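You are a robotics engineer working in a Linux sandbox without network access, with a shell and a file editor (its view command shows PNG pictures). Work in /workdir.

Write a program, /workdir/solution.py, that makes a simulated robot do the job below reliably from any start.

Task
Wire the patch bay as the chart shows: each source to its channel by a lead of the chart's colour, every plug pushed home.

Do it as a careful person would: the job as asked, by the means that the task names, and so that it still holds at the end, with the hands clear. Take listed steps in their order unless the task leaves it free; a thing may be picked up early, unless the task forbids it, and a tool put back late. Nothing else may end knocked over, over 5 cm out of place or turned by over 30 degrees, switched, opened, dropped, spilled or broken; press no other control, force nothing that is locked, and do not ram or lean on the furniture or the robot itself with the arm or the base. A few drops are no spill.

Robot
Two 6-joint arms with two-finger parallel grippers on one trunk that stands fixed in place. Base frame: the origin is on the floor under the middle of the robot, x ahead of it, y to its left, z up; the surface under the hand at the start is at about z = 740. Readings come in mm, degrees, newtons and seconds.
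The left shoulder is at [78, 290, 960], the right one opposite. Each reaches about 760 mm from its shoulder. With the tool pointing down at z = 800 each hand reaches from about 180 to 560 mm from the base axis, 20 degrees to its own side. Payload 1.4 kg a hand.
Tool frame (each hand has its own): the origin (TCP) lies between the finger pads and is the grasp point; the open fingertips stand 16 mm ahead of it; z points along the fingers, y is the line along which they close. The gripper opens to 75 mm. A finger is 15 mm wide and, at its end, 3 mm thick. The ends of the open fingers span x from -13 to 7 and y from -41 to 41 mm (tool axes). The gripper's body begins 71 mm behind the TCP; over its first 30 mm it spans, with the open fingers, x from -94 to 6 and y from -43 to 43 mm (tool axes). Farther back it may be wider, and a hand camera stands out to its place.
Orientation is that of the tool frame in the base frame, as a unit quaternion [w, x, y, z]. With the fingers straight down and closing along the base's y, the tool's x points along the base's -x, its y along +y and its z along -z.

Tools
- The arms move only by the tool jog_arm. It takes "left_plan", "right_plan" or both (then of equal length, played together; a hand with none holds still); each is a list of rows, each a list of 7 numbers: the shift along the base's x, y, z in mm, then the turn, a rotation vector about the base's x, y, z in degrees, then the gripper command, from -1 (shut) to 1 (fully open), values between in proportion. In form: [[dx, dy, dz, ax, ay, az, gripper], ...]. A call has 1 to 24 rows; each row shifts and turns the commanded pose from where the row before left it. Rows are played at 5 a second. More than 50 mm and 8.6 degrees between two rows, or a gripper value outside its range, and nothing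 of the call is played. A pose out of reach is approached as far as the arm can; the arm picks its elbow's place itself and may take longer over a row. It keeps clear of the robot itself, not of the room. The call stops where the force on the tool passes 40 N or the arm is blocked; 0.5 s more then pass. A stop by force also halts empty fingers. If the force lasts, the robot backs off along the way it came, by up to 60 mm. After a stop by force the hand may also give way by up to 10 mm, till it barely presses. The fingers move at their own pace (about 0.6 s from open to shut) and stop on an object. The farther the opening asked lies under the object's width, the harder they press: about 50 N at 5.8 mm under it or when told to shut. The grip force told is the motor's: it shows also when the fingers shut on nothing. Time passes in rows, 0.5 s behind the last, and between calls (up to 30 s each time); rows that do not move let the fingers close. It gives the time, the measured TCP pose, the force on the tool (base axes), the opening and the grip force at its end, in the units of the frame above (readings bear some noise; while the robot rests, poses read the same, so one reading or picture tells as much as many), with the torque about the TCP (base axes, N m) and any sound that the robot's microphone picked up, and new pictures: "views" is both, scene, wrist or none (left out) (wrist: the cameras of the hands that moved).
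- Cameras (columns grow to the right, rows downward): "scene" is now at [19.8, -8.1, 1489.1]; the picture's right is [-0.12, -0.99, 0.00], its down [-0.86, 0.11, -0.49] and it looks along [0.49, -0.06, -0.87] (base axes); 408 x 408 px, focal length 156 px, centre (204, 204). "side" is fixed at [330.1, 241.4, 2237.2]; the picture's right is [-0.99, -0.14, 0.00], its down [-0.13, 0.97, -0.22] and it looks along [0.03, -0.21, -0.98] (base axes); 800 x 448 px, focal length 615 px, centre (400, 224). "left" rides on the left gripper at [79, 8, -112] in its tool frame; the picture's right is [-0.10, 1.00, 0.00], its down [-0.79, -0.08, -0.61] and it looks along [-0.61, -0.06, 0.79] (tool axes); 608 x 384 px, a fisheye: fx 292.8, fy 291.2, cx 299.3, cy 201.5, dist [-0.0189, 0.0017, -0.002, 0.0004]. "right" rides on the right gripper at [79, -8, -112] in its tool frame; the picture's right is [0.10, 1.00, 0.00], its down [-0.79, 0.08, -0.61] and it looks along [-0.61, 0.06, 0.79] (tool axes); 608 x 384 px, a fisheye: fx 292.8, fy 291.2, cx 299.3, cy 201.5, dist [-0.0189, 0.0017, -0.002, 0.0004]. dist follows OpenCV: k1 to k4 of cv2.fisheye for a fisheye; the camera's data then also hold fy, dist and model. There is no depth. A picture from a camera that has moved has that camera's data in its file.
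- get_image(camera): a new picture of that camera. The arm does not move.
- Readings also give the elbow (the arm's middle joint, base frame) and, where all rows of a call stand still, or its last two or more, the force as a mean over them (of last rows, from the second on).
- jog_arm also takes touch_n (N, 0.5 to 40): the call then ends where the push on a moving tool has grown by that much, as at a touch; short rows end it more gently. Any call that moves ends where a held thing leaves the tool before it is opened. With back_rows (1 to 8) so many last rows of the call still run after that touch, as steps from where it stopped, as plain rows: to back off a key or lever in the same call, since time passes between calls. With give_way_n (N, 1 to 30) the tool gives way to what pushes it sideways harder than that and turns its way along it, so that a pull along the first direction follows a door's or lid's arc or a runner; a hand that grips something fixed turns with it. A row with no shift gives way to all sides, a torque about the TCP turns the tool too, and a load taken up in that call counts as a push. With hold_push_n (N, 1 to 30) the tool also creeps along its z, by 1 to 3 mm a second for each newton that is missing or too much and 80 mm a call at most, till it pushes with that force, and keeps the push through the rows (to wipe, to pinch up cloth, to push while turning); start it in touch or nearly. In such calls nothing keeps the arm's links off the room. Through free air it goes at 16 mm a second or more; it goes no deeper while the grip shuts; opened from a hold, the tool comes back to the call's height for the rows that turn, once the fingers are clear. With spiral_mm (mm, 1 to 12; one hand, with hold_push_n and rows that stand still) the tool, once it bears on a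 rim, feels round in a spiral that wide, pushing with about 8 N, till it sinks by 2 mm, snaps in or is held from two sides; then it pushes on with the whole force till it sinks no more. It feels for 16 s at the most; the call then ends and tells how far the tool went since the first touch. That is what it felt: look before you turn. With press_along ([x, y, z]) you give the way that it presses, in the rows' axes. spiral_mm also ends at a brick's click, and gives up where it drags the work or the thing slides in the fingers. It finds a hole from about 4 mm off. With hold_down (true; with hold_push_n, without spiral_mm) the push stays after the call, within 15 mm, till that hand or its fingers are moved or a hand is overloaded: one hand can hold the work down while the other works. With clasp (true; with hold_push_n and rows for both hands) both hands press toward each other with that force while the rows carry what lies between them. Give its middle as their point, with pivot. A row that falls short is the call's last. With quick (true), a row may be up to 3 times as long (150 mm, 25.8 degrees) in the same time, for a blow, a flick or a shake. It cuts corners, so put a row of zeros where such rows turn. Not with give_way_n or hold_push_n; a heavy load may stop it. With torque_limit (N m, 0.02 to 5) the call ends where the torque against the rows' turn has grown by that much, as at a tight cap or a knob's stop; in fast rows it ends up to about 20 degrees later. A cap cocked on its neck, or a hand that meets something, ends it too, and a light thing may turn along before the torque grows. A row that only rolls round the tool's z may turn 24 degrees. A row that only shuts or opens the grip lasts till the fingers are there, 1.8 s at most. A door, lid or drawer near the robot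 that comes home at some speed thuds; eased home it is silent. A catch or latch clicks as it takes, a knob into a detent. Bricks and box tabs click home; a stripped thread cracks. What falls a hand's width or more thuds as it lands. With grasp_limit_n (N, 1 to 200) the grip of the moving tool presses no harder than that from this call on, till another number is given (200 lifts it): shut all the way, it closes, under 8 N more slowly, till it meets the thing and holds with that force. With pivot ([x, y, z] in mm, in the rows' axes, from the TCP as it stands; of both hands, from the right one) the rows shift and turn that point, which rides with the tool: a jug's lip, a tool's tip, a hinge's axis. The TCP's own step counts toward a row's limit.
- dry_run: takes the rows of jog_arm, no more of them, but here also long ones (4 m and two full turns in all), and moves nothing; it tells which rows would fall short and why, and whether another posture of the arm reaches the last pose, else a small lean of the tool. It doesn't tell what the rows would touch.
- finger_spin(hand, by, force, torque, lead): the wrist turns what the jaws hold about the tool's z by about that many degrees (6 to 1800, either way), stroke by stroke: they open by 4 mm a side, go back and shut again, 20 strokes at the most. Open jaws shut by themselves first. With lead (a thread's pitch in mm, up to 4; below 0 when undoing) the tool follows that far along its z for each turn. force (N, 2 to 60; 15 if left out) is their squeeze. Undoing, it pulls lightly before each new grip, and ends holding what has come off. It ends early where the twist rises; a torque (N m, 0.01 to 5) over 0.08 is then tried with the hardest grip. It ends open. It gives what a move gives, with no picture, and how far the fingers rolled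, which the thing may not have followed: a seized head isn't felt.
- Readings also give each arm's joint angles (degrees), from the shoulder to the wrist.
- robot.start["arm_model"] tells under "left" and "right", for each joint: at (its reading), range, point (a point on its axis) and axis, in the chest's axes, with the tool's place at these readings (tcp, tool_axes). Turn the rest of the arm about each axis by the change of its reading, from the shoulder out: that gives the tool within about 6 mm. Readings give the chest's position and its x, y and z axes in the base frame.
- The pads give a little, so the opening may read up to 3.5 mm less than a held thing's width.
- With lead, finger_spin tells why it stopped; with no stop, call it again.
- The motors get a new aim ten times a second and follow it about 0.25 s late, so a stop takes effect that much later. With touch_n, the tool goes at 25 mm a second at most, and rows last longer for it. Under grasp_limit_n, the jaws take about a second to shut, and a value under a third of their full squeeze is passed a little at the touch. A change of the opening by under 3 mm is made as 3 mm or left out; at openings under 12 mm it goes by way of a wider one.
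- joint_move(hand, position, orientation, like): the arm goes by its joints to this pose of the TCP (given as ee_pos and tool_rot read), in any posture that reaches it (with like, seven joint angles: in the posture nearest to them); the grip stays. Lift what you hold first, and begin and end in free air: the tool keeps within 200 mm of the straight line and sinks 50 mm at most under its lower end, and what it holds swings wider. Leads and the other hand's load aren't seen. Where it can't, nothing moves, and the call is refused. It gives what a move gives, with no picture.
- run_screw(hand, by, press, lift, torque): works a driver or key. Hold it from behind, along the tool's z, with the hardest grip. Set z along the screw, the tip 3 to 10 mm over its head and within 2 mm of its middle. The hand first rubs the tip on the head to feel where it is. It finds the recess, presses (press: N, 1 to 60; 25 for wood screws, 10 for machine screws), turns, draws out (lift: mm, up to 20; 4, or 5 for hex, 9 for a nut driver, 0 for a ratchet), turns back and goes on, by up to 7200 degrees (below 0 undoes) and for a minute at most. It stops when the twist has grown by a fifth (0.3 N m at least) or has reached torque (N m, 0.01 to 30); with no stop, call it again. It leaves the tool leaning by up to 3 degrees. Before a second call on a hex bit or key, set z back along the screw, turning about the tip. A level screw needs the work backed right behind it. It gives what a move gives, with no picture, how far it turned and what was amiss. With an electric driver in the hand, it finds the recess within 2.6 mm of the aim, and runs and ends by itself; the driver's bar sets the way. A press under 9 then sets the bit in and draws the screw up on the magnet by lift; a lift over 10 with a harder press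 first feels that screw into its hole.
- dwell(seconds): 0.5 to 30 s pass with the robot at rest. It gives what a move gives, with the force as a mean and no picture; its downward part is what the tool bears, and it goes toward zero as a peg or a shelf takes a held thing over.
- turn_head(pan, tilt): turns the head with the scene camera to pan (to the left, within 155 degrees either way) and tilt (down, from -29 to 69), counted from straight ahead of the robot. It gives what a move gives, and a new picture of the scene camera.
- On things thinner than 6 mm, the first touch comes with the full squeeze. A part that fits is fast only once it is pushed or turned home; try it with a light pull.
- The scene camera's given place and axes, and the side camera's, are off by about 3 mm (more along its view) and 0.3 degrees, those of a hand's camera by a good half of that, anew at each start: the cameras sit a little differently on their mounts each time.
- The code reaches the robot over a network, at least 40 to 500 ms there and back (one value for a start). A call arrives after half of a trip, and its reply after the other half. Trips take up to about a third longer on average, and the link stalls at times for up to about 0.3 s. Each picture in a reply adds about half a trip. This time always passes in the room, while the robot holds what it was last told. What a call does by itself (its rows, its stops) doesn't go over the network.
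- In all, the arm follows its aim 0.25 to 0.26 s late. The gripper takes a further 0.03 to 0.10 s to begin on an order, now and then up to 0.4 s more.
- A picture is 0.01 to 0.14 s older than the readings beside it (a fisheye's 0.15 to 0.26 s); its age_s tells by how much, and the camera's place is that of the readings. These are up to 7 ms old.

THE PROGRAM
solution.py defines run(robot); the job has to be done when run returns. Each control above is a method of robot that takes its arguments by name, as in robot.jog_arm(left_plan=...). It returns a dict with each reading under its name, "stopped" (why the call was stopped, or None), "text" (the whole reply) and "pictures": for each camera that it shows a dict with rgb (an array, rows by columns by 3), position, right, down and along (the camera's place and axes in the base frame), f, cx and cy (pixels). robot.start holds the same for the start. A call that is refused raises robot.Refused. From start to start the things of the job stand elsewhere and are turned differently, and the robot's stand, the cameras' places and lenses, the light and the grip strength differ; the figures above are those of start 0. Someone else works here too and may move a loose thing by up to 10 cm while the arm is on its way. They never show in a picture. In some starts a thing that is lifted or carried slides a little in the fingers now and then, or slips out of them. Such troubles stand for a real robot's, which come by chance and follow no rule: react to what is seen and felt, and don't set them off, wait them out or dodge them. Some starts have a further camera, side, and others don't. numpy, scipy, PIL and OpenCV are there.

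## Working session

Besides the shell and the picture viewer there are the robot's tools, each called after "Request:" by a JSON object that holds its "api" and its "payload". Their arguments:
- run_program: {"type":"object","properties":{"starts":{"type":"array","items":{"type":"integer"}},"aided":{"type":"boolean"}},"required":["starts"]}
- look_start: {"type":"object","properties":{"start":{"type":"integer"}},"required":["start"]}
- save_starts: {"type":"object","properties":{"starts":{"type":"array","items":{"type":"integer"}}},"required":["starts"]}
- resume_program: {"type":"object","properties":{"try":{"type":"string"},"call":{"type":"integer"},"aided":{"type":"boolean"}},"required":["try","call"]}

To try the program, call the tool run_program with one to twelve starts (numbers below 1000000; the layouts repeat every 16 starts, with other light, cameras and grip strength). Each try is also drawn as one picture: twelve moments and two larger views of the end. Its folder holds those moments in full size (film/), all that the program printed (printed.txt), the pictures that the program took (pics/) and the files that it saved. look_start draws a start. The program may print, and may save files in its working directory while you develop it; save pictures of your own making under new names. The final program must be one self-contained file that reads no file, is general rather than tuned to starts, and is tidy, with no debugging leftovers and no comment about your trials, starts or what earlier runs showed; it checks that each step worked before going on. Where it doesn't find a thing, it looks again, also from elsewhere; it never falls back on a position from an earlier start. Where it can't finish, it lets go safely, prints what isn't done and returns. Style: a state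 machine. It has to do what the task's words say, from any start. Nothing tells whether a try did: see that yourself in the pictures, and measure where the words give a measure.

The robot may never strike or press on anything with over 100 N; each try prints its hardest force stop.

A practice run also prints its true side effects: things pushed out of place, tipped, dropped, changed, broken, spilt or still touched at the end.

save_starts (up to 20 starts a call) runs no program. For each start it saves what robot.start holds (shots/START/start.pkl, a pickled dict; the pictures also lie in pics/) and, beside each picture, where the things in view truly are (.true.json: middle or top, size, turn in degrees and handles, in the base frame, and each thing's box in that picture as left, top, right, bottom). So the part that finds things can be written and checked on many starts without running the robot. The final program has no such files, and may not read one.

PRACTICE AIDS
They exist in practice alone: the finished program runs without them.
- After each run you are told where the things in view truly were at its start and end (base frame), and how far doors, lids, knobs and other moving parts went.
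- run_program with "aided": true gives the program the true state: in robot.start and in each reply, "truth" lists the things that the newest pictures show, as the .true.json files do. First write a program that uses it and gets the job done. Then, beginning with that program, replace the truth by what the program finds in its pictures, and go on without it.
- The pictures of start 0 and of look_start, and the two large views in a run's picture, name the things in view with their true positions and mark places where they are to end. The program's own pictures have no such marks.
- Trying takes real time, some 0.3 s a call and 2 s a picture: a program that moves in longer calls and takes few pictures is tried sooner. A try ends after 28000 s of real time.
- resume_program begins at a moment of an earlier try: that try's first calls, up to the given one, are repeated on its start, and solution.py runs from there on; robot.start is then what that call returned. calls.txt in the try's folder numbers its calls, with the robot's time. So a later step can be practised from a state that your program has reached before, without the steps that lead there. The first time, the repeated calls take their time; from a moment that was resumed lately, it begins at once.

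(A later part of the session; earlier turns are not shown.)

```bash
cd /workdir; wc -l src/*; cat src/a_base.py src/b_arm.py
```

```text
   188 src/a_base.py
   310 src/b_arm.py
   124 src/c_plug.py
   147 src/d_bay.py
   160 src/e_table.py
    51 src/f_chart.py
    84 src/g_grip.py
   151 src/h_cell.py
   246 src/i_fitter.py
   229 src/j_plan.py
   320 src/k_job.py
  2010 total
import collections
import enum
import itertools
import re

import cv2
import numpy as np
from scipy.optimize import least_squares, linear_sum_assignment
from scipy.spatial import ConvexHull
from scipy.spatial.distance import cdist
from scipy.spatial.transform import Rotation

# ---------------------------------------------------------------------------
# Sizes of the things, in mm
# ---------------------------------------------------------------------------

TABLE_Z = 740.0
COLUMNS = 9
JACK_PITCH = 44.0
JACK_RING_RADIUS = 8.0
ROW_HEIGHTS = (70.0, 34.0)          # sources above, channels below
BAY_DEPTH, BAY_LENGTH, BAY_HEIGHT = 110.0, 428.0, 99.0
# Bay frame: origin at the foot of the front's middle, x into the bay, z up.
JACKS = np.array([[0.0, (COLUMNS // 2 - column) * JACK_PITCH, height]
                  for height in ROW_HEIGHTS for column in range(COLUMNS)])

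PLUG_RADIUS = 7.0
PLUG_HALF = 17.0                    # half the length of the coloured body
PIN_LENGTH = 30.0
BOOT_LENGTH = 12.0
BOOT_RADII = (4.0, 2.8)
CORD_LENGTH = 270.0
CORD_RADIUS = 2.3
COLOURS = ("red", "blue", "yellow")

UP = np.array([0.0, 0.0, 1.0])
CAMERA = np.array([79.0, 0.0, -112.0])      # in the tool's frame


# ---------------------------------------------------------------------------
# Geometry
# ---------------------------------------------------------------------------

def unit(v):
    v = np.asarray(v, float)
    return v / np.maximum(np.linalg.norm(v, axis=-1, keepdims=True), 1e-9)


def turn(vector):
    """Rotation matrix of a rotation vector in degrees."""
    return cv2.Rodrigues(np.radians(np.asarray(vector, float)))[0]


def turn_vector(matrix):
    return np.degrees(Rotation.from_matrix(matrix).as_rotvec())


def heading(yaw):
    return np.array([np.cos(np.radians(yaw)), np.sin(np.radians(yaw)), 0.0])


def yaw_of(v):
    return float(np.degrees(np.arctan2(v[1], v[0])))


def wrap(angle):
    return (angle + 180.0) % 360.0 - 180.0


def attitude(yaw, tilt, roll=0.0):
    """Tool axes: fingers down, swung forward by tilt, leant right by roll, turned by yaw."""
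    return turn([0, 0, yaw]) @ turn([roll, 0, 0]) @ turn([0, -tilt, 0]) @ np.diag([-1.0, 1.0, -1.0])


def angles_of(rotation):
    """The yaw, tilt and roll of an attitude."""
    yaw, roll, pitch = Rotation.from_matrix(rotation @ np.diag([-1.0, 1.0, -1.0])).as_euler("ZXY", degrees=True)
    return np.array([yaw, -pitch, roll])


class Frame:
    """A rigid pose: maps points of its own axes into those of its parent."""

    def __init__(self, origin, axes):
        self.origin, self.axes = np.array(origin, float), np.array(axes, float)

    def __call__(self, points):
        return np.asarray(points, float) @ self.axes.T + self.origin

    def __matmul__(self, other):
        return Frame(self(other.origin), self.axes @ other.axes)

    @property
    def inverse(self):
        return Frame(-self.axes.T @ self.origin, self.axes.T)

    def nudged(self, shift, rotation=(0, 0, 0), about=None):
        """Turned about a point (the origin unless given) and shifted, both in the parent's axes."""
        about, step = self.origin if about is None else about, turn(rotation)
        return Frame(about + step @ (self.origin - about) + shift, step @ self.axes)


def sample(image, uv):
    """Bilinear samples of an image at any array of pixel positions."""
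    flat = np.nan_to_num(uv.reshape(-1, 2), nan=-9.0).astype(np.float32)
    count = len(flat)
    flat = np.pad(flat, ((0, -count % 512), (0, 0))).reshape(-1, 512, 2)
    out = cv2.remap(image, flat, None, cv2.INTER_LINEAR, borderMode=cv2.BORDER_REPLICATE)
    return out.reshape((-1,) + image.shape[2:])[:count].reshape(uv.shape[:-1] + image.shape[2:])


class View:
    """A hand camera's picture and the camera's pose (axes: right, down, along)."""

    def __init__(self, picture, camera):
        self.rgb = np.asarray(picture["rgb"])
        self.focal = np.array([picture["f"], picture.get("fy", picture["f"])], float)
        self.centre = np.array([picture["cx"], picture["cy"]], float)
        self.dist = np.array(picture["dist"], float)
        self.camera = camera
        self.layers = {}

    def placed(self, camera):
        """The same picture with another camera pose."""
        other = object.__new__(View)
        other.__dict__.update(self.__dict__, camera=camera)
        return other

    def mask_hand(self, mount, opening):
        """Note which pixels show the room: those inside the lens's circle and off the gripper."""
        height, width = self.rgb.shape[:2]
        grid = np.stack(np.meshgrid(np.arange(width), np.arange(height)), -1)
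        clear = (np.linalg.norm((grid - self.centre) / self.focal, axis=-1) < 1.02).astype(np.uint8)
        half = opening / 2
        fingers = ((9, half + 5, 19), (-9, half + 5, 19), (9, half + 12, -15), (9, half + 25, -48), (-94, half + 25, -50))
        for part in (fingers, ((9, 46, -56), (9, 52, -110), (-94, 46, -56))):
            corners = self.placed(mount).project([(x, side * y, z) for side in (-1, 1) for x, y, z in part])
            cv2.fillConvexPoly(clear, cv2.convexHull(np.round(corners).astype(np.int32)), 0)
        self.layers["clear"] = clear.astype(np.float32)

    def _stretch(self, theta):
        t, k = theta * theta, self.dist
        return 1 + t * (k[0] + t * (k[1] + t * (k[2] + t * k[3])))

    def project(self, points):
        local = (np.asarray(points, float) - self.camera.origin) @ self.camera.axes
        radius = np.maximum(np.hypot(local[..., 0], local[..., 1]), 1e-9)
        theta = np.minimum(np.arctan2(radius, local[..., 2]), 1.7)
        return self.centre + self.focal * local[..., :2] * (theta * self._stretch(theta) / radius)[..., None]

    def rays(self, uv):
        xy = (np.asarray(uv, float) - self.centre) / self.focal
        bent = np.maximum(np.linalg.norm(xy, axis=-1), 1e-9)
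        theta = bent
        for _ in range(5):
            theta = bent / self._stretch(theta)
        local = np.concatenate([xy * (np.sin(theta) / bent)[..., None], np.cos(theta)[..., None]], -1)
        return local @ self.camera.axes.T

    def shows(self, uv, margin=3):
        """Which pixel positions lie in the picture and inside the lens's circle."""
        height, width = self.rgb.shape[:2]
        return ((uv[..., 0] > margin) & (uv[..., 0] < width - 1 - margin)
                & (uv[..., 1] > margin) & (uv[..., 1] < height - 1 - margin)
                & (np.linalg.norm((uv - self.centre) / self.focal, axis=-1) < 1.02))

    def clear(self, uv):
        """Which pixel positions show the room rather than the gripper."""
        return self.shows(uv) & (sample(self.layers["clear"], uv) > 0.99)

    def layer(self, name):
        """Brightness, or how strongly each pixel has one of the leads' colours."""
        if name not in self.layers:
            smooth = cv2.GaussianBlur(self.rgb.astype(np.float32), (0, 0), 0.6)
            r, g, b = cv2.split(smooth)
            self.layers.update(
                grey=(r + g + b) / 3,
                red=(r - np.maximum(g, b)) / (r + g + 24),
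                blue=(b - r) / (b + r + 24),
                yellow=(g - b) / (g + b + 24) - 1.5 * np.maximum((r - g) / (r + g + 24) - 0.2, 0))
        return self.layers[name]

    def chroma(self, colour):
        """A colour difference that is zero for greys; unlike a ratio, it keeps edges where they are."""
        if "chroma " + colour not in self.layers:
            r, g, b = cv2.split(cv2.GaussianBlur(self.rgb.astype(np.float32), (0, 0), 0.6))
            self.layers.update({"chroma red": r - g, "chroma blue": b - r, "chroma yellow": g - b})
        return self.layers["chroma " + colour]


# ---------------------------------------------------------------------------
# Arms
# ---------------------------------------------------------------------------

class Setback(Exception):
    """A step did not work; the job looks again and plans anew."""


class Chain:
    """An arm's kinematics, from the model that the robot gives."""

    USED = [0, 1, 3, 4, 5, 6]       # of the seven angles in a reading, one never moves

    def __init__(self, start, hand):
        model = start["arm_model"][hand]
        chest = Frame(start["chest position"], np.array(start["chest axes"], float).T)
        self.zero = np.array(model["at"], float)[self.USED]
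        self.low, self.high = np.array(model["range"], float)[self.USED].T
        self.points = chest(model["point"])[self.USED]
        self.hinges = unit(np.array(model["axis"], float)[self.USED] @ chest.axes.T)
        u, _, v = np.linalg.svd(chest.axes @ np.array(model["tool_axes"], float).T)
        self.tool = Frame(chest(model["tcp"]), u @ v)

    def links(self, joints):
        """The tool's pose, and each joint's point and axis."""
        rotation, shift = np.eye(3), np.zeros(3)
        points, hinges = np.empty((6, 3)), np.empty((6, 3))
        for i in range(6):
            points[i], hinges[i] = rotation @ self.points[i] + shift, rotation @ self.hinges[i]
            step = turn(hinges[i] * (joints[i] - self.zero[i]))
            rotation, shift = step @ rotation, step @ (shift - points[i]) + points[i]
        return Frame(shift, rotation) @ self.tool, points, hinges

    def pose(self, joints):
        return self.links(joints)[0]

    def jacobian(self, joints, point=None):
        """Shift of a point on the tool (mm) and turn of the tool (degrees) per degree of each joint."""
        tool, points, hinges = self.links(joints)
        lever = (tool.origin if point is None else point) - points
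        return np.vstack([np.radians(np.cross(hinges, lever).T), hinges.T])

    def solve(self, pose):
        """Joint angles, elbow up, for a tool pose; None if it is too far. Limits are not checked.

        The first joint swings the arm's plane, the next three bend in it, and the last two meet
        in the wrist, so the angles follow in closed form.
        """
        def swing(hinge, a, b):
            return np.degrees(np.arctan2(hinge @ np.cross(a, b), a @ b - (a @ hinge) * (b @ hinge)))

        p, h, change = self.points, self.hinges, pose @ self.tool.inverse
        wrist = p[5] + h[5] * ((p[4] - p[5]) @ h[5])
        goal = change(wrist)
        first = swing(h[0], wrist - p[0], goal - p[0])
        back = turn(-first * h[0])
        rotation, goal = back @ change.axes, back @ (goal - p[0]) + p[0]
        last = rotation @ h[5]
        if abs(last @ h[1]) > 0.9995:
            return None
        sideways = unit(np.cross(last, h[1])) * np.sign(np.cross(h[5], h[1]) @ h[4])
        pitch = swing(h[1], h[4], sideways)
        level = turn(pitch * h[1])
        fifth = swing(h[4], h[5], level.T @ last)
        sixth = swing(h[5], h[4], (level @ turn(fifth * h[4])).T @ rotation @ h[4])
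        upper, fore, reach = (v - h[1] * (v @ h[1]) for v in (
            p[2] - p[1], p[3] - p[2], goal - level @ (wrist - p[3]) - p[1]))
        cosine = (reach @ reach - upper @ upper - fore @ fore) / (2 * np.linalg.norm(upper) * np.linalg.norm(fore))
        if abs(cosine) > 1:
            return None
        bend = swing(h[1], upper, fore)
        third = np.sign(bend) * np.degrees(np.arccos(cosine)) - bend
        second = swing(h[1], upper + turn(third * h[1]) @ fore, reach)
        senses = np.sign(h[1:4] @ h[1])
        return wrap(self.zero + [first, *(senses * [second, third, pitch - second - third]), fifth, sixth])

    def polish(self, joints, pose):
        """Joint angles that meet a pose exactly, from angles that nearly do."""
        for _ in range(2):
            tool = self.pose(joints)
            error = np.concatenate([pose.origin - tool.origin, turn_vector(pose.axes @ tool.axes.T)])
            joints = joints + np.linalg.lstsq(self.jacobian(joints), error, rcond=1e-4)[0]
        return joints


def gap(a, b):
    """Distance (mm) and angle (degrees) between two poses."""
    return np.linalg.norm(b.origin - a.origin), np.linalg.norm(turn_vector(b.axes @ a.axes.T))


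class Arm:
    """One soft arm, steered in joint angles so that friction, backlash and give can be made up for."""

    STIFFNESS = np.array([80.0, 80.0, 80.0, 10.0, 10.0, 10.0])      # N m per radian
    FRICTION = np.array([0.48, 1.1, 0.88, 0.8, 0.64, 0.54])         # degrees that a moving joint lags
    BACKLASH = np.array([0.15, 0.1, 0.05, 0.55, 0.6, 1.4])          # degrees that a link trails its motor
    MARGINS = np.array([4.0, 4.0, 10.0, 4.0, 6.0, 4.0])             # degrees kept from the joints' limits
    LAST_ROOM = -2.5                                                # how far corrections may eat into them
    MOST_LAG = (181.0, 34.2)                                        # a little more counts as a blocked arm

    def __init__(self, robot, hand):
        self.robot, self.hand, self.side = robot, hand, 1 if hand == "left" else -1
        self.fellow = None          # the other arm
        self.chain = Chain(robot.start, hand)
        self.offsets = np.zeros(6)
        self.lags = np.array([-self.FRICTION, self.FRICTION])
        self.aim = self.reading = self.chain.polish(self.chain.zero, self.read_pose(robot.start))
        self.sense = np.zeros(6)
        self.opening = self.width = robot.start[hand + "_grip_width"]
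        self.mount = None
        self.view = None
        self.gripped = None         # where a plug was meant to sit in the fingers, in the tool's frame
        self.held = None            # where it was last seen to sit

    # -- where the arm is

    def read_pose(self, reply):
        w, x, y, z = reply[self.hand + "_tool_rot"]
        return Frame(reply[self.hand + "_ee_pos"], Rotation.from_quat([x, y, z, w]).as_matrix())

    @property
    def joints(self):
        """The best guess of the true joint angles."""
        return self.reading + self.offsets - self.BACKLASH * np.tanh((self.aim - self.reading) / 0.3)

    @property
    def pose(self):
        return self.chain.pose(self.joints)

    def room(self, pose):
        """Degrees that all joints have to spare in a pose; below zero if it lies beyond the arm.

        Each 2 mm between the hand's camera and the robot's own stand count as a degree.
        """
        joints = self.chain.solve(pose)
        if joints is None:
            return -90.0
        joints, (x, _, z) = joints - self.offsets, pose(CAMERA)
        spare = np.minimum(joints - self.chain.low, self.chain.high - joints) - self.MARGINS
        return float(min(spare.min(), (x - np.interp(z, (880, 910), (202, 158))) / 2))

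    def solve(self, pose, spare=0.0):
        """True joint angles for a pose, or None if it lies beyond the arm."""
        return self.chain.polish(self.chain.solve(pose), pose) if self.room(pose) > spare else None

    def radial(self, point):
        """The yaw in which the arm reaches a point without turning its wrist."""
        return yaw_of(point - self.chain.points[0])

    def skeleton(self, joints):
        """Points along the forearm, the hand and the camera's bracket."""
        pose, (_, _, elbow, pitch, _, wrist), _ = self.chain.links(joints)
        palm = pose([-30, 0, -60])
        ends = ((elbow, pitch), (pitch, wrist), (wrist, palm), (palm, pose.origin), (wrist, pose(CAMERA)))
        return np.vstack([np.linspace(a, b, 6) for a, b in ends])

    def give(self, joints, force, point=None):
        """Degrees by which the motors must aim past the joints to bear with a pure force on a point of the tool."""
        return np.degrees(np.degrees(self.chain.jacobian(joints, point)[:3]).T @ force / 1000 / self.STIFFNESS)

    def way(self, direction):
        """Degrees of each joint per mm of straight travel."""
        return np.linalg.solve(self.chain.jacobian(self.joints), np.concatenate([unit(direction), np.zeros(3)]))

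    # -- talking to the robot

    def take(self, reply):
        """Note what a reply tells of this arm. After a stop, both arms aim at where they are."""
        read = self.read_pose(reply)
        self.reading = self.chain.polish(np.array(reply[self.hand + "_joint angles"], float)[Chain.USED], read)
        self.width = reply[self.hand + "_grip_width"]
        if reply["stopped"]:
            self.aim = self.reading
        picture = reply["pictures"].get(self.hand)
        if picture is not None:
            if self.mount is None:
                u, _, v = np.linalg.svd(np.array([picture[k] for k in ("right", "down", "along")], float).T)
                self.mount = read.inverse @ Frame(picture["position"], u @ v)
            self.view = View(picture, self.pose @ self.mount)
            self.view.mask_hand(self.mount, self.width)

    def send(self, aims, look):
        """Play one call, with a row for each aim."""
        aims = [self.aim] + aims
        poses, grip = [self.chain.pose(aim) for aim in aims], float(np.clip(self.opening / 37.5 - 1, -1, 1))
        rows = [[*np.round([*(b.origin - a.origin), *turn_vector(b.axes @ a.axes.T)], 6).tolist(), grip]
                for a, b in zip(poses, poses[1:])]
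        reply = self.robot.jog_arm(**{self.hand + "_plan": rows}, **({"views": "wrist"} if look else {}))
        self.aim = aims[-1]
        short = re.search(r"out of reach.*\(row (\d+): ([^;]*); short by ([\d.]+) mm", reply["text"])
        if short:
            row = int(short[1])
            missing = min(float(short[3]) / (gap(poses[row - 1], poses[row])[0] + 1e-6), 1)
            self.aim = aims[row] + missing * (aims[row - 1] - aims[row])
        self.take(reply)
        self.fellow.take(reply)
        if reply["stopped"] or short:
            raise Setback(f"the {self.hand} arm: {reply['stopped'] or short[2]}")

    def play(self, aims, rest=1, look=False, opening=None):
        """Send the motors through these aims, one a row, and wait `rest` rows."""
        if opening is not None:
            self.opening = opening
        rows = [self.aim]
        for aim in aims:
            distance, angle = gap(self.chain.pose(rows[-1]), self.chain.pose(aim))
            rows += list(np.linspace(rows[-1], aim, int(max(distance / 44, angle / 7.5)) + 2)[1:])
        rows = rows[1:] + rows[-1:] * (rest + look)
        calls = -(-len(rows) // 24)
        for call in range(calls):
            self.send(rows[call * len(rows) // calls:(call + 1) * len(rows) // calls], look and call == calls - 1)

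    def trim(self, lag, spread):
        """In free air the motors lag by about so much; take anything more as an error in the reckoned aim."""
        self.aim = self.reading + np.clip(self.aim - self.reading, lag - spread * self.FRICTION, lag + spread * self.FRICTION)

    def look(self):
        self.play([], rest=0, look=True)
        return self.view

    def grip(self, opening, look=False):
        self.play([], rest=4, look=look, opening=opening)

    # -- moving

    def paced(self, path, speed):
        """Joint angles along a path, one set a row, easing in and out."""
        poses = [self.chain.pose(joints) for joints in path]
        costs = [max(distance / speed, angle / min(7.0, speed / 4), np.abs(b - a).max() / 9)
                 for (distance, angle), a, b in zip(map(gap, poses, poses[1:]), path, path[1:])]
        marks = np.concatenate([[0], np.cumsum(costs)])
        count = int(np.ceil(marks[-1])) + 2
        paces = np.minimum(np.minimum(np.arange(1, count + 1) / 2, (np.arange(count, 0, -1) / 3) ** 1.5), 1)
        stations = np.cumsum(paces) / paces.sum() * marks[-1]
        return np.array([np.interp(stations, marks, column) for column in np.transpose(path)]).T

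    def aims_for(self, targets):
        """Motor aims that bring the links to these true angles against friction and backlash."""
        aims, here = [], self.joints
        for target in targets:
            moving = np.abs(target - here) > 0.04
            self.sense = np.where(moving, np.sign(target - here), self.sense)
            here = np.where(moving, target, here)
            lag = np.where(self.sense > 0, self.lags[1], self.lags[0]) * np.abs(self.sense)
            aims.append(target - self.offsets + self.sense * self.BACKLASH + lag)
        return aims

    def line(self, start, end):
        """Joint angles along a straight line, leaving out what is beyond reach on the way."""
        first, last = angles_of(start.axes), angles_of(end.axes)
        count = int(max(np.linalg.norm(end.origin - start.origin) / 25, np.abs(last - first).max() / 8)) + 1
        poses = [Frame(start.origin + share * (end.origin - start.origin), attitude(*(first + share * (last - first))))
                 for share in np.linspace(0, 1, count + 1)[1:]]
        return [self.solve(pose, self.LAST_ROOM) for pose in poses if self.room(pose) > self.LAST_ROOM]

    def follow(self, *poses, speed=40.0, **options):
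        """Go in straight lines through poses, as far as they are within reach."""
        path = [self.joints] * 2
        for start, end in zip((self.pose,) + poses, poses):
            path += self.line(start, end)
        self.play(self.aims_for(self.paced(path, speed)), **options)

    def move(self, *poses, **options):
        """Follow poses to the last one, which has to be within reach."""
        if self.room(poses[-1]) < self.LAST_ROOM:
            raise Setback(f"the {self.hand} arm can't reach {np.round(poses[-1].origin)}")
        self.follow(*poses, **options)

    def settle(self, pose, direction, run=8.0, **options):
        """Come to a pose exactly, by a run-up in which every joint already turns as it will next."""
        target = self.solve(pose, self.LAST_ROOM)
        if target is None:
            raise Setback(f"the {self.hand} arm can't reach {np.round(pose.origin)}")
        way = np.linalg.solve(self.chain.jacobian(target), np.concatenate([unit(direction), np.zeros(3)]))
        sense = np.where(way < 0, -1.0, 1.0)
        back = target - run * way - sense * (0.1 + 0.3 * self.FRICTION + 0.3 * self.BACKLASH)
        there = list(self.paced([self.joints, back], 25.0)[1:])
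        ahead = [back + share * (target - back) for share in (0.0, 0.35, 0.65, 0.85, 0.95, 1.0)]
        self.play(self.aims_for(there + ahead), **options)
        self.trim(sense * self.FRICTION, 1.0)
        self.lags[(sense > 0).astype(int), np.arange(6)] = self.aim - self.reading

    def press(self, force, point, advance=0.0, wiggle=0.0, rows=4, **options):
        """Bear with a pure force on a point of the tool, expecting it to yield by `advance` mm.

        With a wiggle, the tool then circles about that point by so many degrees, which frees a canted pin.
        """
        way = self.way(force)
        give = self.give(self.joints, force, point) + advance * way + np.where(way > 0, self.lags[1], self.lags[0])
        here = self.chain.pose(self.reading)
        for _ in range(40):
            aim = self.reading + give
            if (np.all(np.array(gap(here, self.chain.pose(aim))) < self.MOST_LAG)
                    and np.all((aim > self.chain.low + 1) & (aim < self.chain.high - 1))):
                break
            give *= 0.97
        aims = list(np.linspace(self.aim, self.reading + give, rows + 1)[1:])
        if wiggle:
            across = unit(np.cross(UP, force))
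            turns = np.hstack([np.zeros((2, 3)), wiggle * np.array([across, np.cross(unit(force), across)])])
            swings = np.linalg.solve(self.chain.jacobian(self.joints, point), turns.T)
            aims += [aims[-1] + size * swings @ heading(45 * row)[:2] for row, size in enumerate([0.5] + [1] * 8 + [0.5, 0])]
        self.play(aims, **options)

    def relax(self, **options):
        """Stop bearing on anything."""
        for rows in (5, 1):
            self.play(np.linspace(self.aim, self.reading, rows + 1)[1:], **(options if rows == 1 else {"rest": 0}))
```

```bash
cd /workdir; cat src/h_cell.py src/i_fitter.py
```

```text
# ---------------------------------------------------------------------------
# The work place: both arms, and what they have seen of it
# ---------------------------------------------------------------------------

class Cell:
    """Moves the arms about without hitting anything and keeps track of the bay."""

    SAFE_Z = TABLE_Z + 165.0
    # Camera places in the bay's frame, where along the front each looks, and the hand's roll.
    BAY_VIEWS = {
        "right": (((-200, -130, 165), -110, 0), ((-230, -270, 220), -40, 12), ((-250, 40, 300), -70, -12),
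                  ((-200, 90, 165), 100, 0)),
        "left": (((-230, 320, 220), 80, -12), ((-230, 370, 180), 60, 8), ((-250, 210, 300), 130, 12),
                 ((-200, 150, 165), 110, 0))}

    def __init__(self, robot):
        self.left, self.right = Arm(robot, "left"), Arm(robot, "right")
        self.left.fellow, self.right.fellow = self.arms = (self.right, self.left)
        self.panel = Panel()
        self.bay = Frame([480.0, -100.0, TABLE_Z], np.eye(3))
        self.aside = set()
        self.leads = []             # what lies on the table
        self.filled = {}            # the colour of the plug in each jack that has one

    def obstacles(self, jacks=()):
        """Boxes, in the bay's frame, round the bay, the chart, the plugs in their jacks and those to come."""
        boxes = [((0, -BAY_LENGTH / 2, -20), (BAY_DEPTH, BAY_LENGTH / 2, BAY_HEIGHT)),
                 ((125, -218, -20), (380, 240, 170)), ((180, -218, -20), (380, 240, 345))]
        return np.array(boxes + [((-62, y - 8, -20), (0, y + 8, z + 8)) for _, y, z in JACKS[[*self.filled, *jacks]]], float)

    def hand_clearance(self, pose, jacks=()):
        """How far a hand in a pose keeps from the obstacles."""
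        return box_clearance((self.bay.inverse @ pose)(HAND), self.obstacles(jacks)).min()

    def travel(self, arm, pose, height=SAFE_Z, alone=True, **options):
        """Go to a pose over the top of things, and round the front of the chart."""
        if alone:
            self.step_aside(arm.fellow)
        self.aside.discard(arm.hand)

        def exit_from(end):
            x, y, z = end.origin
            limit = self.bay([-40, 0, 0])[0]
            return [Frame([stop, y, max(z, height)], end.axes) for stop in ([x, limit] if x > limit else [x])]

        near = np.linalg.norm((pose.origin - arm.pose.origin)[:2]) < 60
        stops = exit_from(arm.pose)[:1] + exit_from(pose)[:1] if near else exit_from(arm.pose) + exit_from(pose)[::-1]
        arm.move(*stops, pose, **options)
        arm.trim(0.0, 3.5)

    @staticmethod
    def rest_pose(arm):
        return Frame([300, arm.side * 480, 1010], attitude(arm.side * 15, 15))

    def step_aside(self, arm):
        if arm.hand not in self.aside:
            self.travel(arm, self.rest_pose(arm), alone=False, rest=0)
            self.aside.add(arm.hand)

    @staticmethod
    def gaze(camera, target, roll=0.0):
        """A tool pose that puts the camera at a place and shows the target just clear of the fingertips."""
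        ray = np.asarray(target, float) - camera
        axes = attitude(yaw_of(ray), np.degrees(np.arctan2(np.hypot(*ray[:2]), -ray[2])) - 17.0, roll)
        return Frame(camera - axes @ CAMERA, axes)

    def look_from(self, arm, pose):
        """A picture from a pose, with the fingers shut; None if the pose is out of reach."""
        if arm.solve(pose) is None:
            return None
        self.travel(arm, pose, look=True, opening=1.0)
        return arm.view

    def find_bay(self):
        """Look for the bay's front from several places until both its ends show."""
        for arm, y, z in ((self.right, -130, 980), (self.right, -250, 1020), (self.left, 60, 1000), (self.right, -60, 900)):
            view = self.look_from(arm, self.gaze(np.array([215.0, y, z]), [480, y, TABLE_Z + 40]))
            if view is None:
                continue
            guesses = self.panel.search(view, Frame([480, y, TABLE_Z], np.eye(3)), range(-120, 121, 15),
                                        range(-20, 21, 5), (-5, -2.5, 0, 2.5, 5), (42, 240))
            bay, agreeing = self.panel.best_fit(view, guesses[:6])
            columns = np.round([patch[1] / JACK_PITCH - 0.5 for patch in self.panel.patches])[agreeing]
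            if len(agreeing) >= 12 and columns.min() <= 0 and columns.max() >= COLUMNS - 1:
                self.bay = upright(bay)
                return
        raise Setback("the patch bay wasn't found")

    def calibrate(self):
        """Look at the bay from many poses, to learn its front and the arms' true joint angles."""
        sightings, views = [], []
        for arm in self.arms:
            for camera, along, roll in self.BAY_VIEWS[arm.hand]:
                view = self.look_from(arm, self.gaze(self.bay(camera), self.bay([0, along, 50]), roll))
                if view is None:
                    continue
                guesses = self.panel.search(view, self.bay, range(-30, 31, 15), (-6, -3, 0, 3, 6), (-4, -2, 0, 2, 4), (42, 60))
                bay, agreeing = self.panel.best_fit(view, guesses[:4])
                if len(agreeing) >= 8:
                    sightings.append((arm, arm.joints - arm.offsets, arm.pose.inverse @ bay))
                    views.append((view, bay))
        if min(sum(sighting[0] is arm for sighting in sightings) for arm in self.arms) < 2:
            raise Setback("the bay's front showed in too few pictures")
        self.bay, misses = calibrate(self.arms, sightings, self.bay)
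        if np.median(misses) > 8 or np.sum(misses > 20) > 1:
            raise Setback("the pictures of the bay disagree")
        self.panel.learn([pair for pair, miss in zip(views, misses) if miss < 20])
        return misses

    def chart_views(self):
        for arm, camera in ((self.right, (-170, -20, 400)), (self.right, (-130, -110, 370)), (self.left, (-150, 190, 400))):
            view = self.look_from(arm, self.gaze(self.bay(camera), self.bay([200, 0, 260])))
            if view is not None:
                yield view

    def survey(self, point, arm=None, yaw=0.0, height=310.0):
        """Look at the table round a point, as steeply from above as an arm allows, and note what lies there."""
        arms = sorted(self.arms, key=lambda other: (other is not arm, -other.side * point[1]))
        for tilts, arm, share in itertools.product(((-10, -5, 0, 5), (10, 15, 20, 25, 30)), arms, (0.0, 0.5, 1.0)):
            for tilt in tilts:
                facing = yaw + share * (arm.radial(point) - yaw)
                camera = point * [1, 1, 0] + (TABLE_Z + height) * UP - height * np.tan(np.radians(tilt + 16)) * heading(facing)
                axes = attitude(facing, tilt)
                pose = Frame(camera - axes @ CAMERA, axes)
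                if self.hand_clearance(pose) > 30 and self.look_from(arm, pose) is not None:
                    self.note(arm.view)
                    return

    def note(self, view):
        """Bring the list of leads up to date with a picture."""
        def missing(plug):
            around = plug.centre + 35 * np.array([heading(yaw) for yaw in range(0, 360, 45)])
            return table_shows(view, self.bay, around, 48.0).all() and not any(lead.has(plug) for lead in seen)

        seen = [lead for lead in find_leads(view, self.bay) if lead.slant < 52]
        self.leads = [lead for lead in self.leads if lead.jack is not None or not any(map(missing, lead.plugs))]
        for lead in seen:
            same = [old for old in self.leads if old not in seen and any(map(old.has, lead.plugs))]
            if not any(old.jack is not None or len(old.plugs) > len(lead.plugs) or old.slant + 12 < lead.slant > 40
                       for old in same):
                self.leads = [old for old in self.leads if old not in same] + [lead]

    def half_plugged(self, jack, plug):
        """The lead that runs from a jack to a plug on the table."""
        return Lead(plug.colour, [plug], cord_between(plug, jack_plug(self.bay, jack, plug.colour)), jack)

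    def loop(self, wire):
        """The lead of a finished wire."""
        return Lead(wire.colour, [], cord_between(*(jack_plug(self.bay, jack, wire.colour) for jack in wire[:2])))


# ---------------------------------------------------------------------------
# Handling the leads
# ---------------------------------------------------------------------------

class Fitter(Cell):
    """Picks plugs up, carries and lays their leads, and pushes them into the jacks."""

    LANE = -125.0                   # bay x along which leads are carried and laid
    HOME_DEPTH = 28.0               # a pin that shows deeper than this is home
    FORCES = (15.0, 21.0, 24.0, 24.0) + (28.0,) * 5
    HOLD_FORCE = 28.0
    NUDGES = ((0, 0), (0, 0), (0, 2.5), (0, -2.5), (2.5, 0), (-2.5, 0))

    def __init__(self, robot):
        super().__init__(robot)
        self.seen_bay = self.bay    # as the working hand's last picture shows it
        self.holder = None          # the arm that is at the bay's top
        self.depths = {}            # how deep each plug was last seen in its jack

    # -- picking up and putting down

    @staticmethod
    def hover(pose):
        return pose.nudged(45 * UP + 10 * np.cross(pose.axes[:, 1], UP))

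    def pick(self, arm, plug, grip, raised):
        """Take a plug from the table, or from the cords on which it may lie raised, and lift it a little."""
        self.travel(arm, self.hover(grip.on(plug)), look=True, opening=grip.opening)
        for reach in (18, 9, 9):
            guess = Plug(plug.colour, [*plug.centre[:2], TABLE_Z + PLUG_RADIUS + 2 * raised], heading(plug.yaw))
            shifts = np.arange(-reach, reach + 1, 1.5)
            found = fit_plug(arm.view, guess, np.cross(UP, guess.axis), (14, 14, 1.2 + 2 * raised, 14, 1.5 + 3 * raised),
                             (shifts[::2], shifts, (0,), (-14, -7, 0, 7, 14), (0,)))
            if found.quality < 0.55:
                raise Setback(f"the {plug.colour} plug isn't where it was")
            surprise, plug = found.gap(plug) + abs(wrap(found.yaw - plug.yaw)), found
            if surprise < 18:
                break
            arm.move(self.hover(grip.on(plug)), look=True)
        pose = grip.on(plug)
        arm.settle(pose.nudged(15 * UP), -UP, run=10, rest=0)
        arm.move(pose.nudged(-4 * UP), speed=12, rest=0)
        arm.play([arm.reading], rest=0)
        arm.grip(0.0)
        if grip.askew and arm.width > 13.2:
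            arm.grip(arm.width + 8)
            arm.grip(0.0)
        if not 10.0 < arm.width < 14.5:
            arm.grip(grip.opening)
            raise Setback(f"the fingers didn't close on the {plug.colour} plug alone")
        arm.gripped = arm.held = grip.held(plug.colour)
        arm.follow(pose.nudged(40 * UP), speed=20, rest=0)

    def see_held(self, arm):
        """Find the plug between the fingers in the newest picture."""
        found = fit_plug(arm.view.placed(arm.mount), arm.gripped, np.array([0.0, 1.0, 0.0]), (3, 3, 3, 0.7, 7),
                         ((-6, 0, 6), np.arange(-4, 5), np.arange(-7, 8), (0,), np.arange(-15, 16, 3)))
        if arm.width < 9 or found.quality < 0.38:
            raise Setback(f"the {found.colour} plug doesn't show between the fingers")
        arm.held = found

    def put_down(self, arm, spot):
        """Set the held plug on the table and let go."""
        pose = pose_for(arm.held, spot)
        arm.move(pose.nudged(25 * UP), pose.nudged(-3 * UP), speed=15, rest=0)
        arm.held = None
        arm.play([arm.reading], rest=0)
        arm.grip(26.0)
        arm.follow(pose.nudged(45 * UP), speed=25, rest=0)

    # -- carrying

    @staticmethod
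    def hanging(arm, held, point, height):
        """A pose in which the lead's other plug hangs with its tip at a height over a point, or None."""
        for tilt in (55, 42, 68, 30):
            axes = attitude(arm.radial(point), tilt)
            pose = Frame(point * [1, 1, 0] + (TABLE_Z + height) * UP - hanging_tip(held, axes), axes)
            if arm.room(pose) > 0:
                return pose
        return None

    def carry(self, arm, start, goal):
        """Lift the held lead clear of the table and take it round the bay to hang over a point."""
        x, y, _ = self.bay.inverse(start)
        first = np.array([min(x, 20), y if x < -40 else np.sign(y) * max(abs(y), BAY_LENGTH / 2 + 80), 0])
        last = self.bay.inverse(goal)
        corners = [first]
        if abs(first[1] - last[1]) > 60:
            corners.append([min(self.LANE, first[0]), first[1], 0])
        corners = self.bay(corners + [last])
        poses = [arm.pose.nudged(max(TABLE_Z + 130 - arm.pose.origin[2], 0) * UP)]
        for a, b in zip(corners, corners[1:]):
            for point in np.linspace(a, b, int(np.linalg.norm(b - a) / 70) + 2)[:-1]:
                poses += list(filter(None, (self.hanging(arm, arm.held, point, height) for height in (60, 40, 20, -10))))[:1]
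        end = self.hanging(arm, arm.held, goal, 25)
        if end is None:
            raise Setback(f"the {arm.hand} arm can't lift the lead there")
        arm.move(*poses, end, speed=30, rest=5)

    @staticmethod
    def lay(arm, landing, end, **options):
        """Lower a hanging lead so that its other plug tips over into the landing; then go on to a pose."""
        touching = arm.pose.nudged(-25 * UP)
        arm.move(touching, touching.nudged(-45 * landing.axis - 45 * UP), end, speed=18, **options)

    def bring(self, arm, end, **options):
        """Take a plug whose lead is in a jack already along the lane to a pose."""
        middle = self.bay.inverse((arm.pose.origin + end.origin) / 2)
        middle = self.bay([min(middle[0], self.LANE + 10), middle[1], max(middle[2], 100)])
        arm.move(Frame(middle, attitude(*(angles_of(arm.pose.axes) + angles_of(end.axes)) / 2)), end, speed=22, **options)

    # -- plugging in

    def over_jack(self, held, jack):
        """The pose from which the hand looks at the jack before it goes down to it."""
        plug = jack_plug(self.bay, jack, held.colour, -28)
        return pose_for(held, plug).nudged((TABLE_Z + 135 - plug.centre[2]) * UP)

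    def see_bay(self, arm, anew=False):
        """Find the bay in the newest picture."""
        bay, agreeing = (None, ()) if anew else self.panel.fit(arm.view, self.seen_bay)
        if len(agreeing) < 12:
            bay = self.panel.locate(arm.view, self.bay if anew else self.seen_bay)
        if bay is None:
            raise Setback("the bay's front doesn't show")
        self.seen_bay = bay
        if anew and gap(upright(bay), self.bay)[0] > 12:
            self.bay = upright(bay)

    def tip_place(self, arm, jack):
        """Where the held plug's tip is from the jack's mouth, in the bay's axes."""
        self.see_bay(arm)
        self.see_held(arm)
        return self.seen_bay.inverse(arm.pose(arm.held.tip)) - JACKS[jack]

    def at_jack(self, held, jack, depth, offset=np.zeros(3)):
        return pose_for(held, jack_plug(self.seen_bay, jack, held.colour, depth)).nudged(self.seen_bay.axes @ offset)

    def enter(self, arm, jack):
        """From over a jack, bring the pin into its mouth."""
        self.see_bay(arm, anew=True)
        self.see_held(arm)
        lower = self.at_jack(arm.held, jack, -22)
        arm.move(lower.nudged((arm.pose.origin[2] - lower.origin[2]) * UP), lower, speed=20, rest=0)
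        for nudge in self.NUDGES:
            offset = np.array([0, *nudge])
            for _ in range(5):
                arm.settle(self.at_jack(arm.held, jack, -5, offset), self.seen_bay.axes[:, 0], look=True)
                miss = self.tip_place(arm, jack) - offset - [-5, 0, 0]
                askew = np.linalg.norm(np.cross(arm.pose.axes @ arm.held.axis, self.seen_bay.axes[:, 0]))
                if np.hypot(*miss[1:]) < 1.3 and abs(miss[0]) < 4 and askew < 0.04:
                    break
            inward = self.seen_bay.axes[:, 0]
            arm.play([arm.aim + step * arm.way(inward) for step in np.linspace(0, 10 - miss[0], 5)[1:]], rest=0)
            arm.press(6.0 * inward, arm.pose(arm.held.tip), advance=7, look=True)
            depth, *aside = self.tip_place(arm, jack)
            if depth > 7.5 and np.hypot(*aside) < 2.5:
                self.depths[jack] = depth
                return
            arm.relax(rest=0)
        raise Setback(f"the plug didn't find {jack_name(jack)}")

    def hold_pose(self, arm, jack, beside):
        """A pose in which a hand can press on the bay's top while the other pushes from the pose `beside`, or None.

        The robot keeps its arms' aims apart, so these must be clear of each other as well as the arms.
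        """
        pusher, options = arm.fellow, []
        joints = pusher.chain.solve(beside)
        give = pusher.give(joints, 26 * self.bay.axes[:, 0])
        bones, aimed = pusher.skeleton(joints), np.vstack([pusher.skeleton(joints + share * give) for share in (0.3, 0.65, 1)])
        for y, yaw, tilt in itertools.product(np.linspace(-190, 190, 20), (-90, -65, -40), (10, 25, 40)):
            away = arm.side * (y - JACKS[jack, 1])
            if away > 0:
                options.append((abs(away - 110) / 100 + tilt / 60 + (yaw + 90) / 100, y, arm.side * yaw, tilt))
        for _, y, yaw, tilt in sorted(options):
            axes = self.bay.axes @ attitude(yaw, tilt)
            pose = Frame(self.bay([BAY_DEPTH / 2, y, BAY_HEIGHT]) - axes @ [0, 0, 17], axes)
            if arm.room(pose) > 2 and arm.room(pose.nudged(45 * UP)) > 0:
                joints = arm.chain.solve(pose)
                pressing = joints + arm.give(joints, -self.HOLD_FORCE * UP)
                if cdist(arm.skeleton(joints), bones).min() > 112 and cdist(arm.skeleton(pressing), aimed).min() > 92:
                    return pose
        return None

    def hold_bay(self, arm, jack):
        """Press on the bay's top, so that it stays put while the other hand pushes."""
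        beside = arm.fellow.pose
        pose = (self.hold_pose(arm, jack, beside)
                or self.hold_pose(arm, jack, pose_for(PLUGGING_GRIPS[0].held("red"), jack_plug(self.bay, jack, "red", 12))))
        if pose is None:
            raise Setback("no hand can hold the bay")
        self.aside.discard(arm.hand)
        self.holder = arm
        arm.move(pose.nudged(self.bay.axes @ [-30, arm.side * 110, 90]), pose.nudged(40 * UP), opening=1.0, rest=0)
        arm.move(pose.nudged(-5 * UP), speed=15, rest=0)
        arm.press(-self.HOLD_FORCE * UP, arm.pose([0, 0, 17]), advance=1)

    def let_go_bay(self):
        arm, self.holder = self.holder, None
        arm.relax(rest=0)
        arm.move(arm.pose.nudged(40 * UP), self.rest_pose(arm), rest=0)
        self.aside.add(arm.hand)

    def seat(self, arm, jack):
        """Push the entered plug home, harder and harder, and once more when it seems to be there."""
        self.hold_bay(arm.fellow, jack)
        last = 0.0
        for force in self.FORCES:
            arm.press(force * self.seen_bay.axes[:, 0], arm.pose(arm.held.tip), advance=4, wiggle=2.5, look=True)
            self.depths[jack] = depth = self.tip_place(arm, jack)[0]
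            if last > self.HOME_DEPTH and depth < last + 1.5:
                break
            last = depth
        arm.relax()
        self.let_go_bay()

    def release(self, arm):
        """Let go of a plug in its jack and draw back to look at it."""
        arm.held = None
        arm.grip(23.0)
        back = -self.seen_bay.axes[:, 0]
        arm.follow(arm.pose.nudged(14 * UP + 5 * back), arm.pose.nudged(70 * UP + 20 * back), speed=20, look=True)

    def depth_seen(self, view, jack, colour):
        """How deep a picture shows a plug in its jack: zero if the jack is empty, None if it doesn't show."""
        bay = self.seen_bay
        if jack in self.panel.matches(view, bay, 2)[2]:
            return 0.0
        found = fit_plug(view, jack_plug(bay, jack, colour), bay.axes[:, 1], (12, 0.7, 0.7, 1.5, 1.5),
                         (np.arange(-24, 3, 2), (0,), (0,), (0,), (0,)))
        return float(bay.inverse(found.tip)[0]) if found.quality > 0.55 else None

    def regrip(self, arm, jack, colour, depth):
        """From over it, take hold again of a plug that is part of the way in its jack."""
        held = PLUGGING_GRIPS[0].held(colour)
        pose = self.at_jack(held, jack, depth - 2)
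        arm.settle(pose.nudged(25 * UP), -UP, look=True, opening=26.0)
        self.see_bay(arm)
        arm.settle(self.at_jack(held, jack, depth - 2), -UP, run=15)
        arm.grip(0.0, look=True)
        arm.gripped = arm.held = held
        self.tip_place(arm, jack)
```

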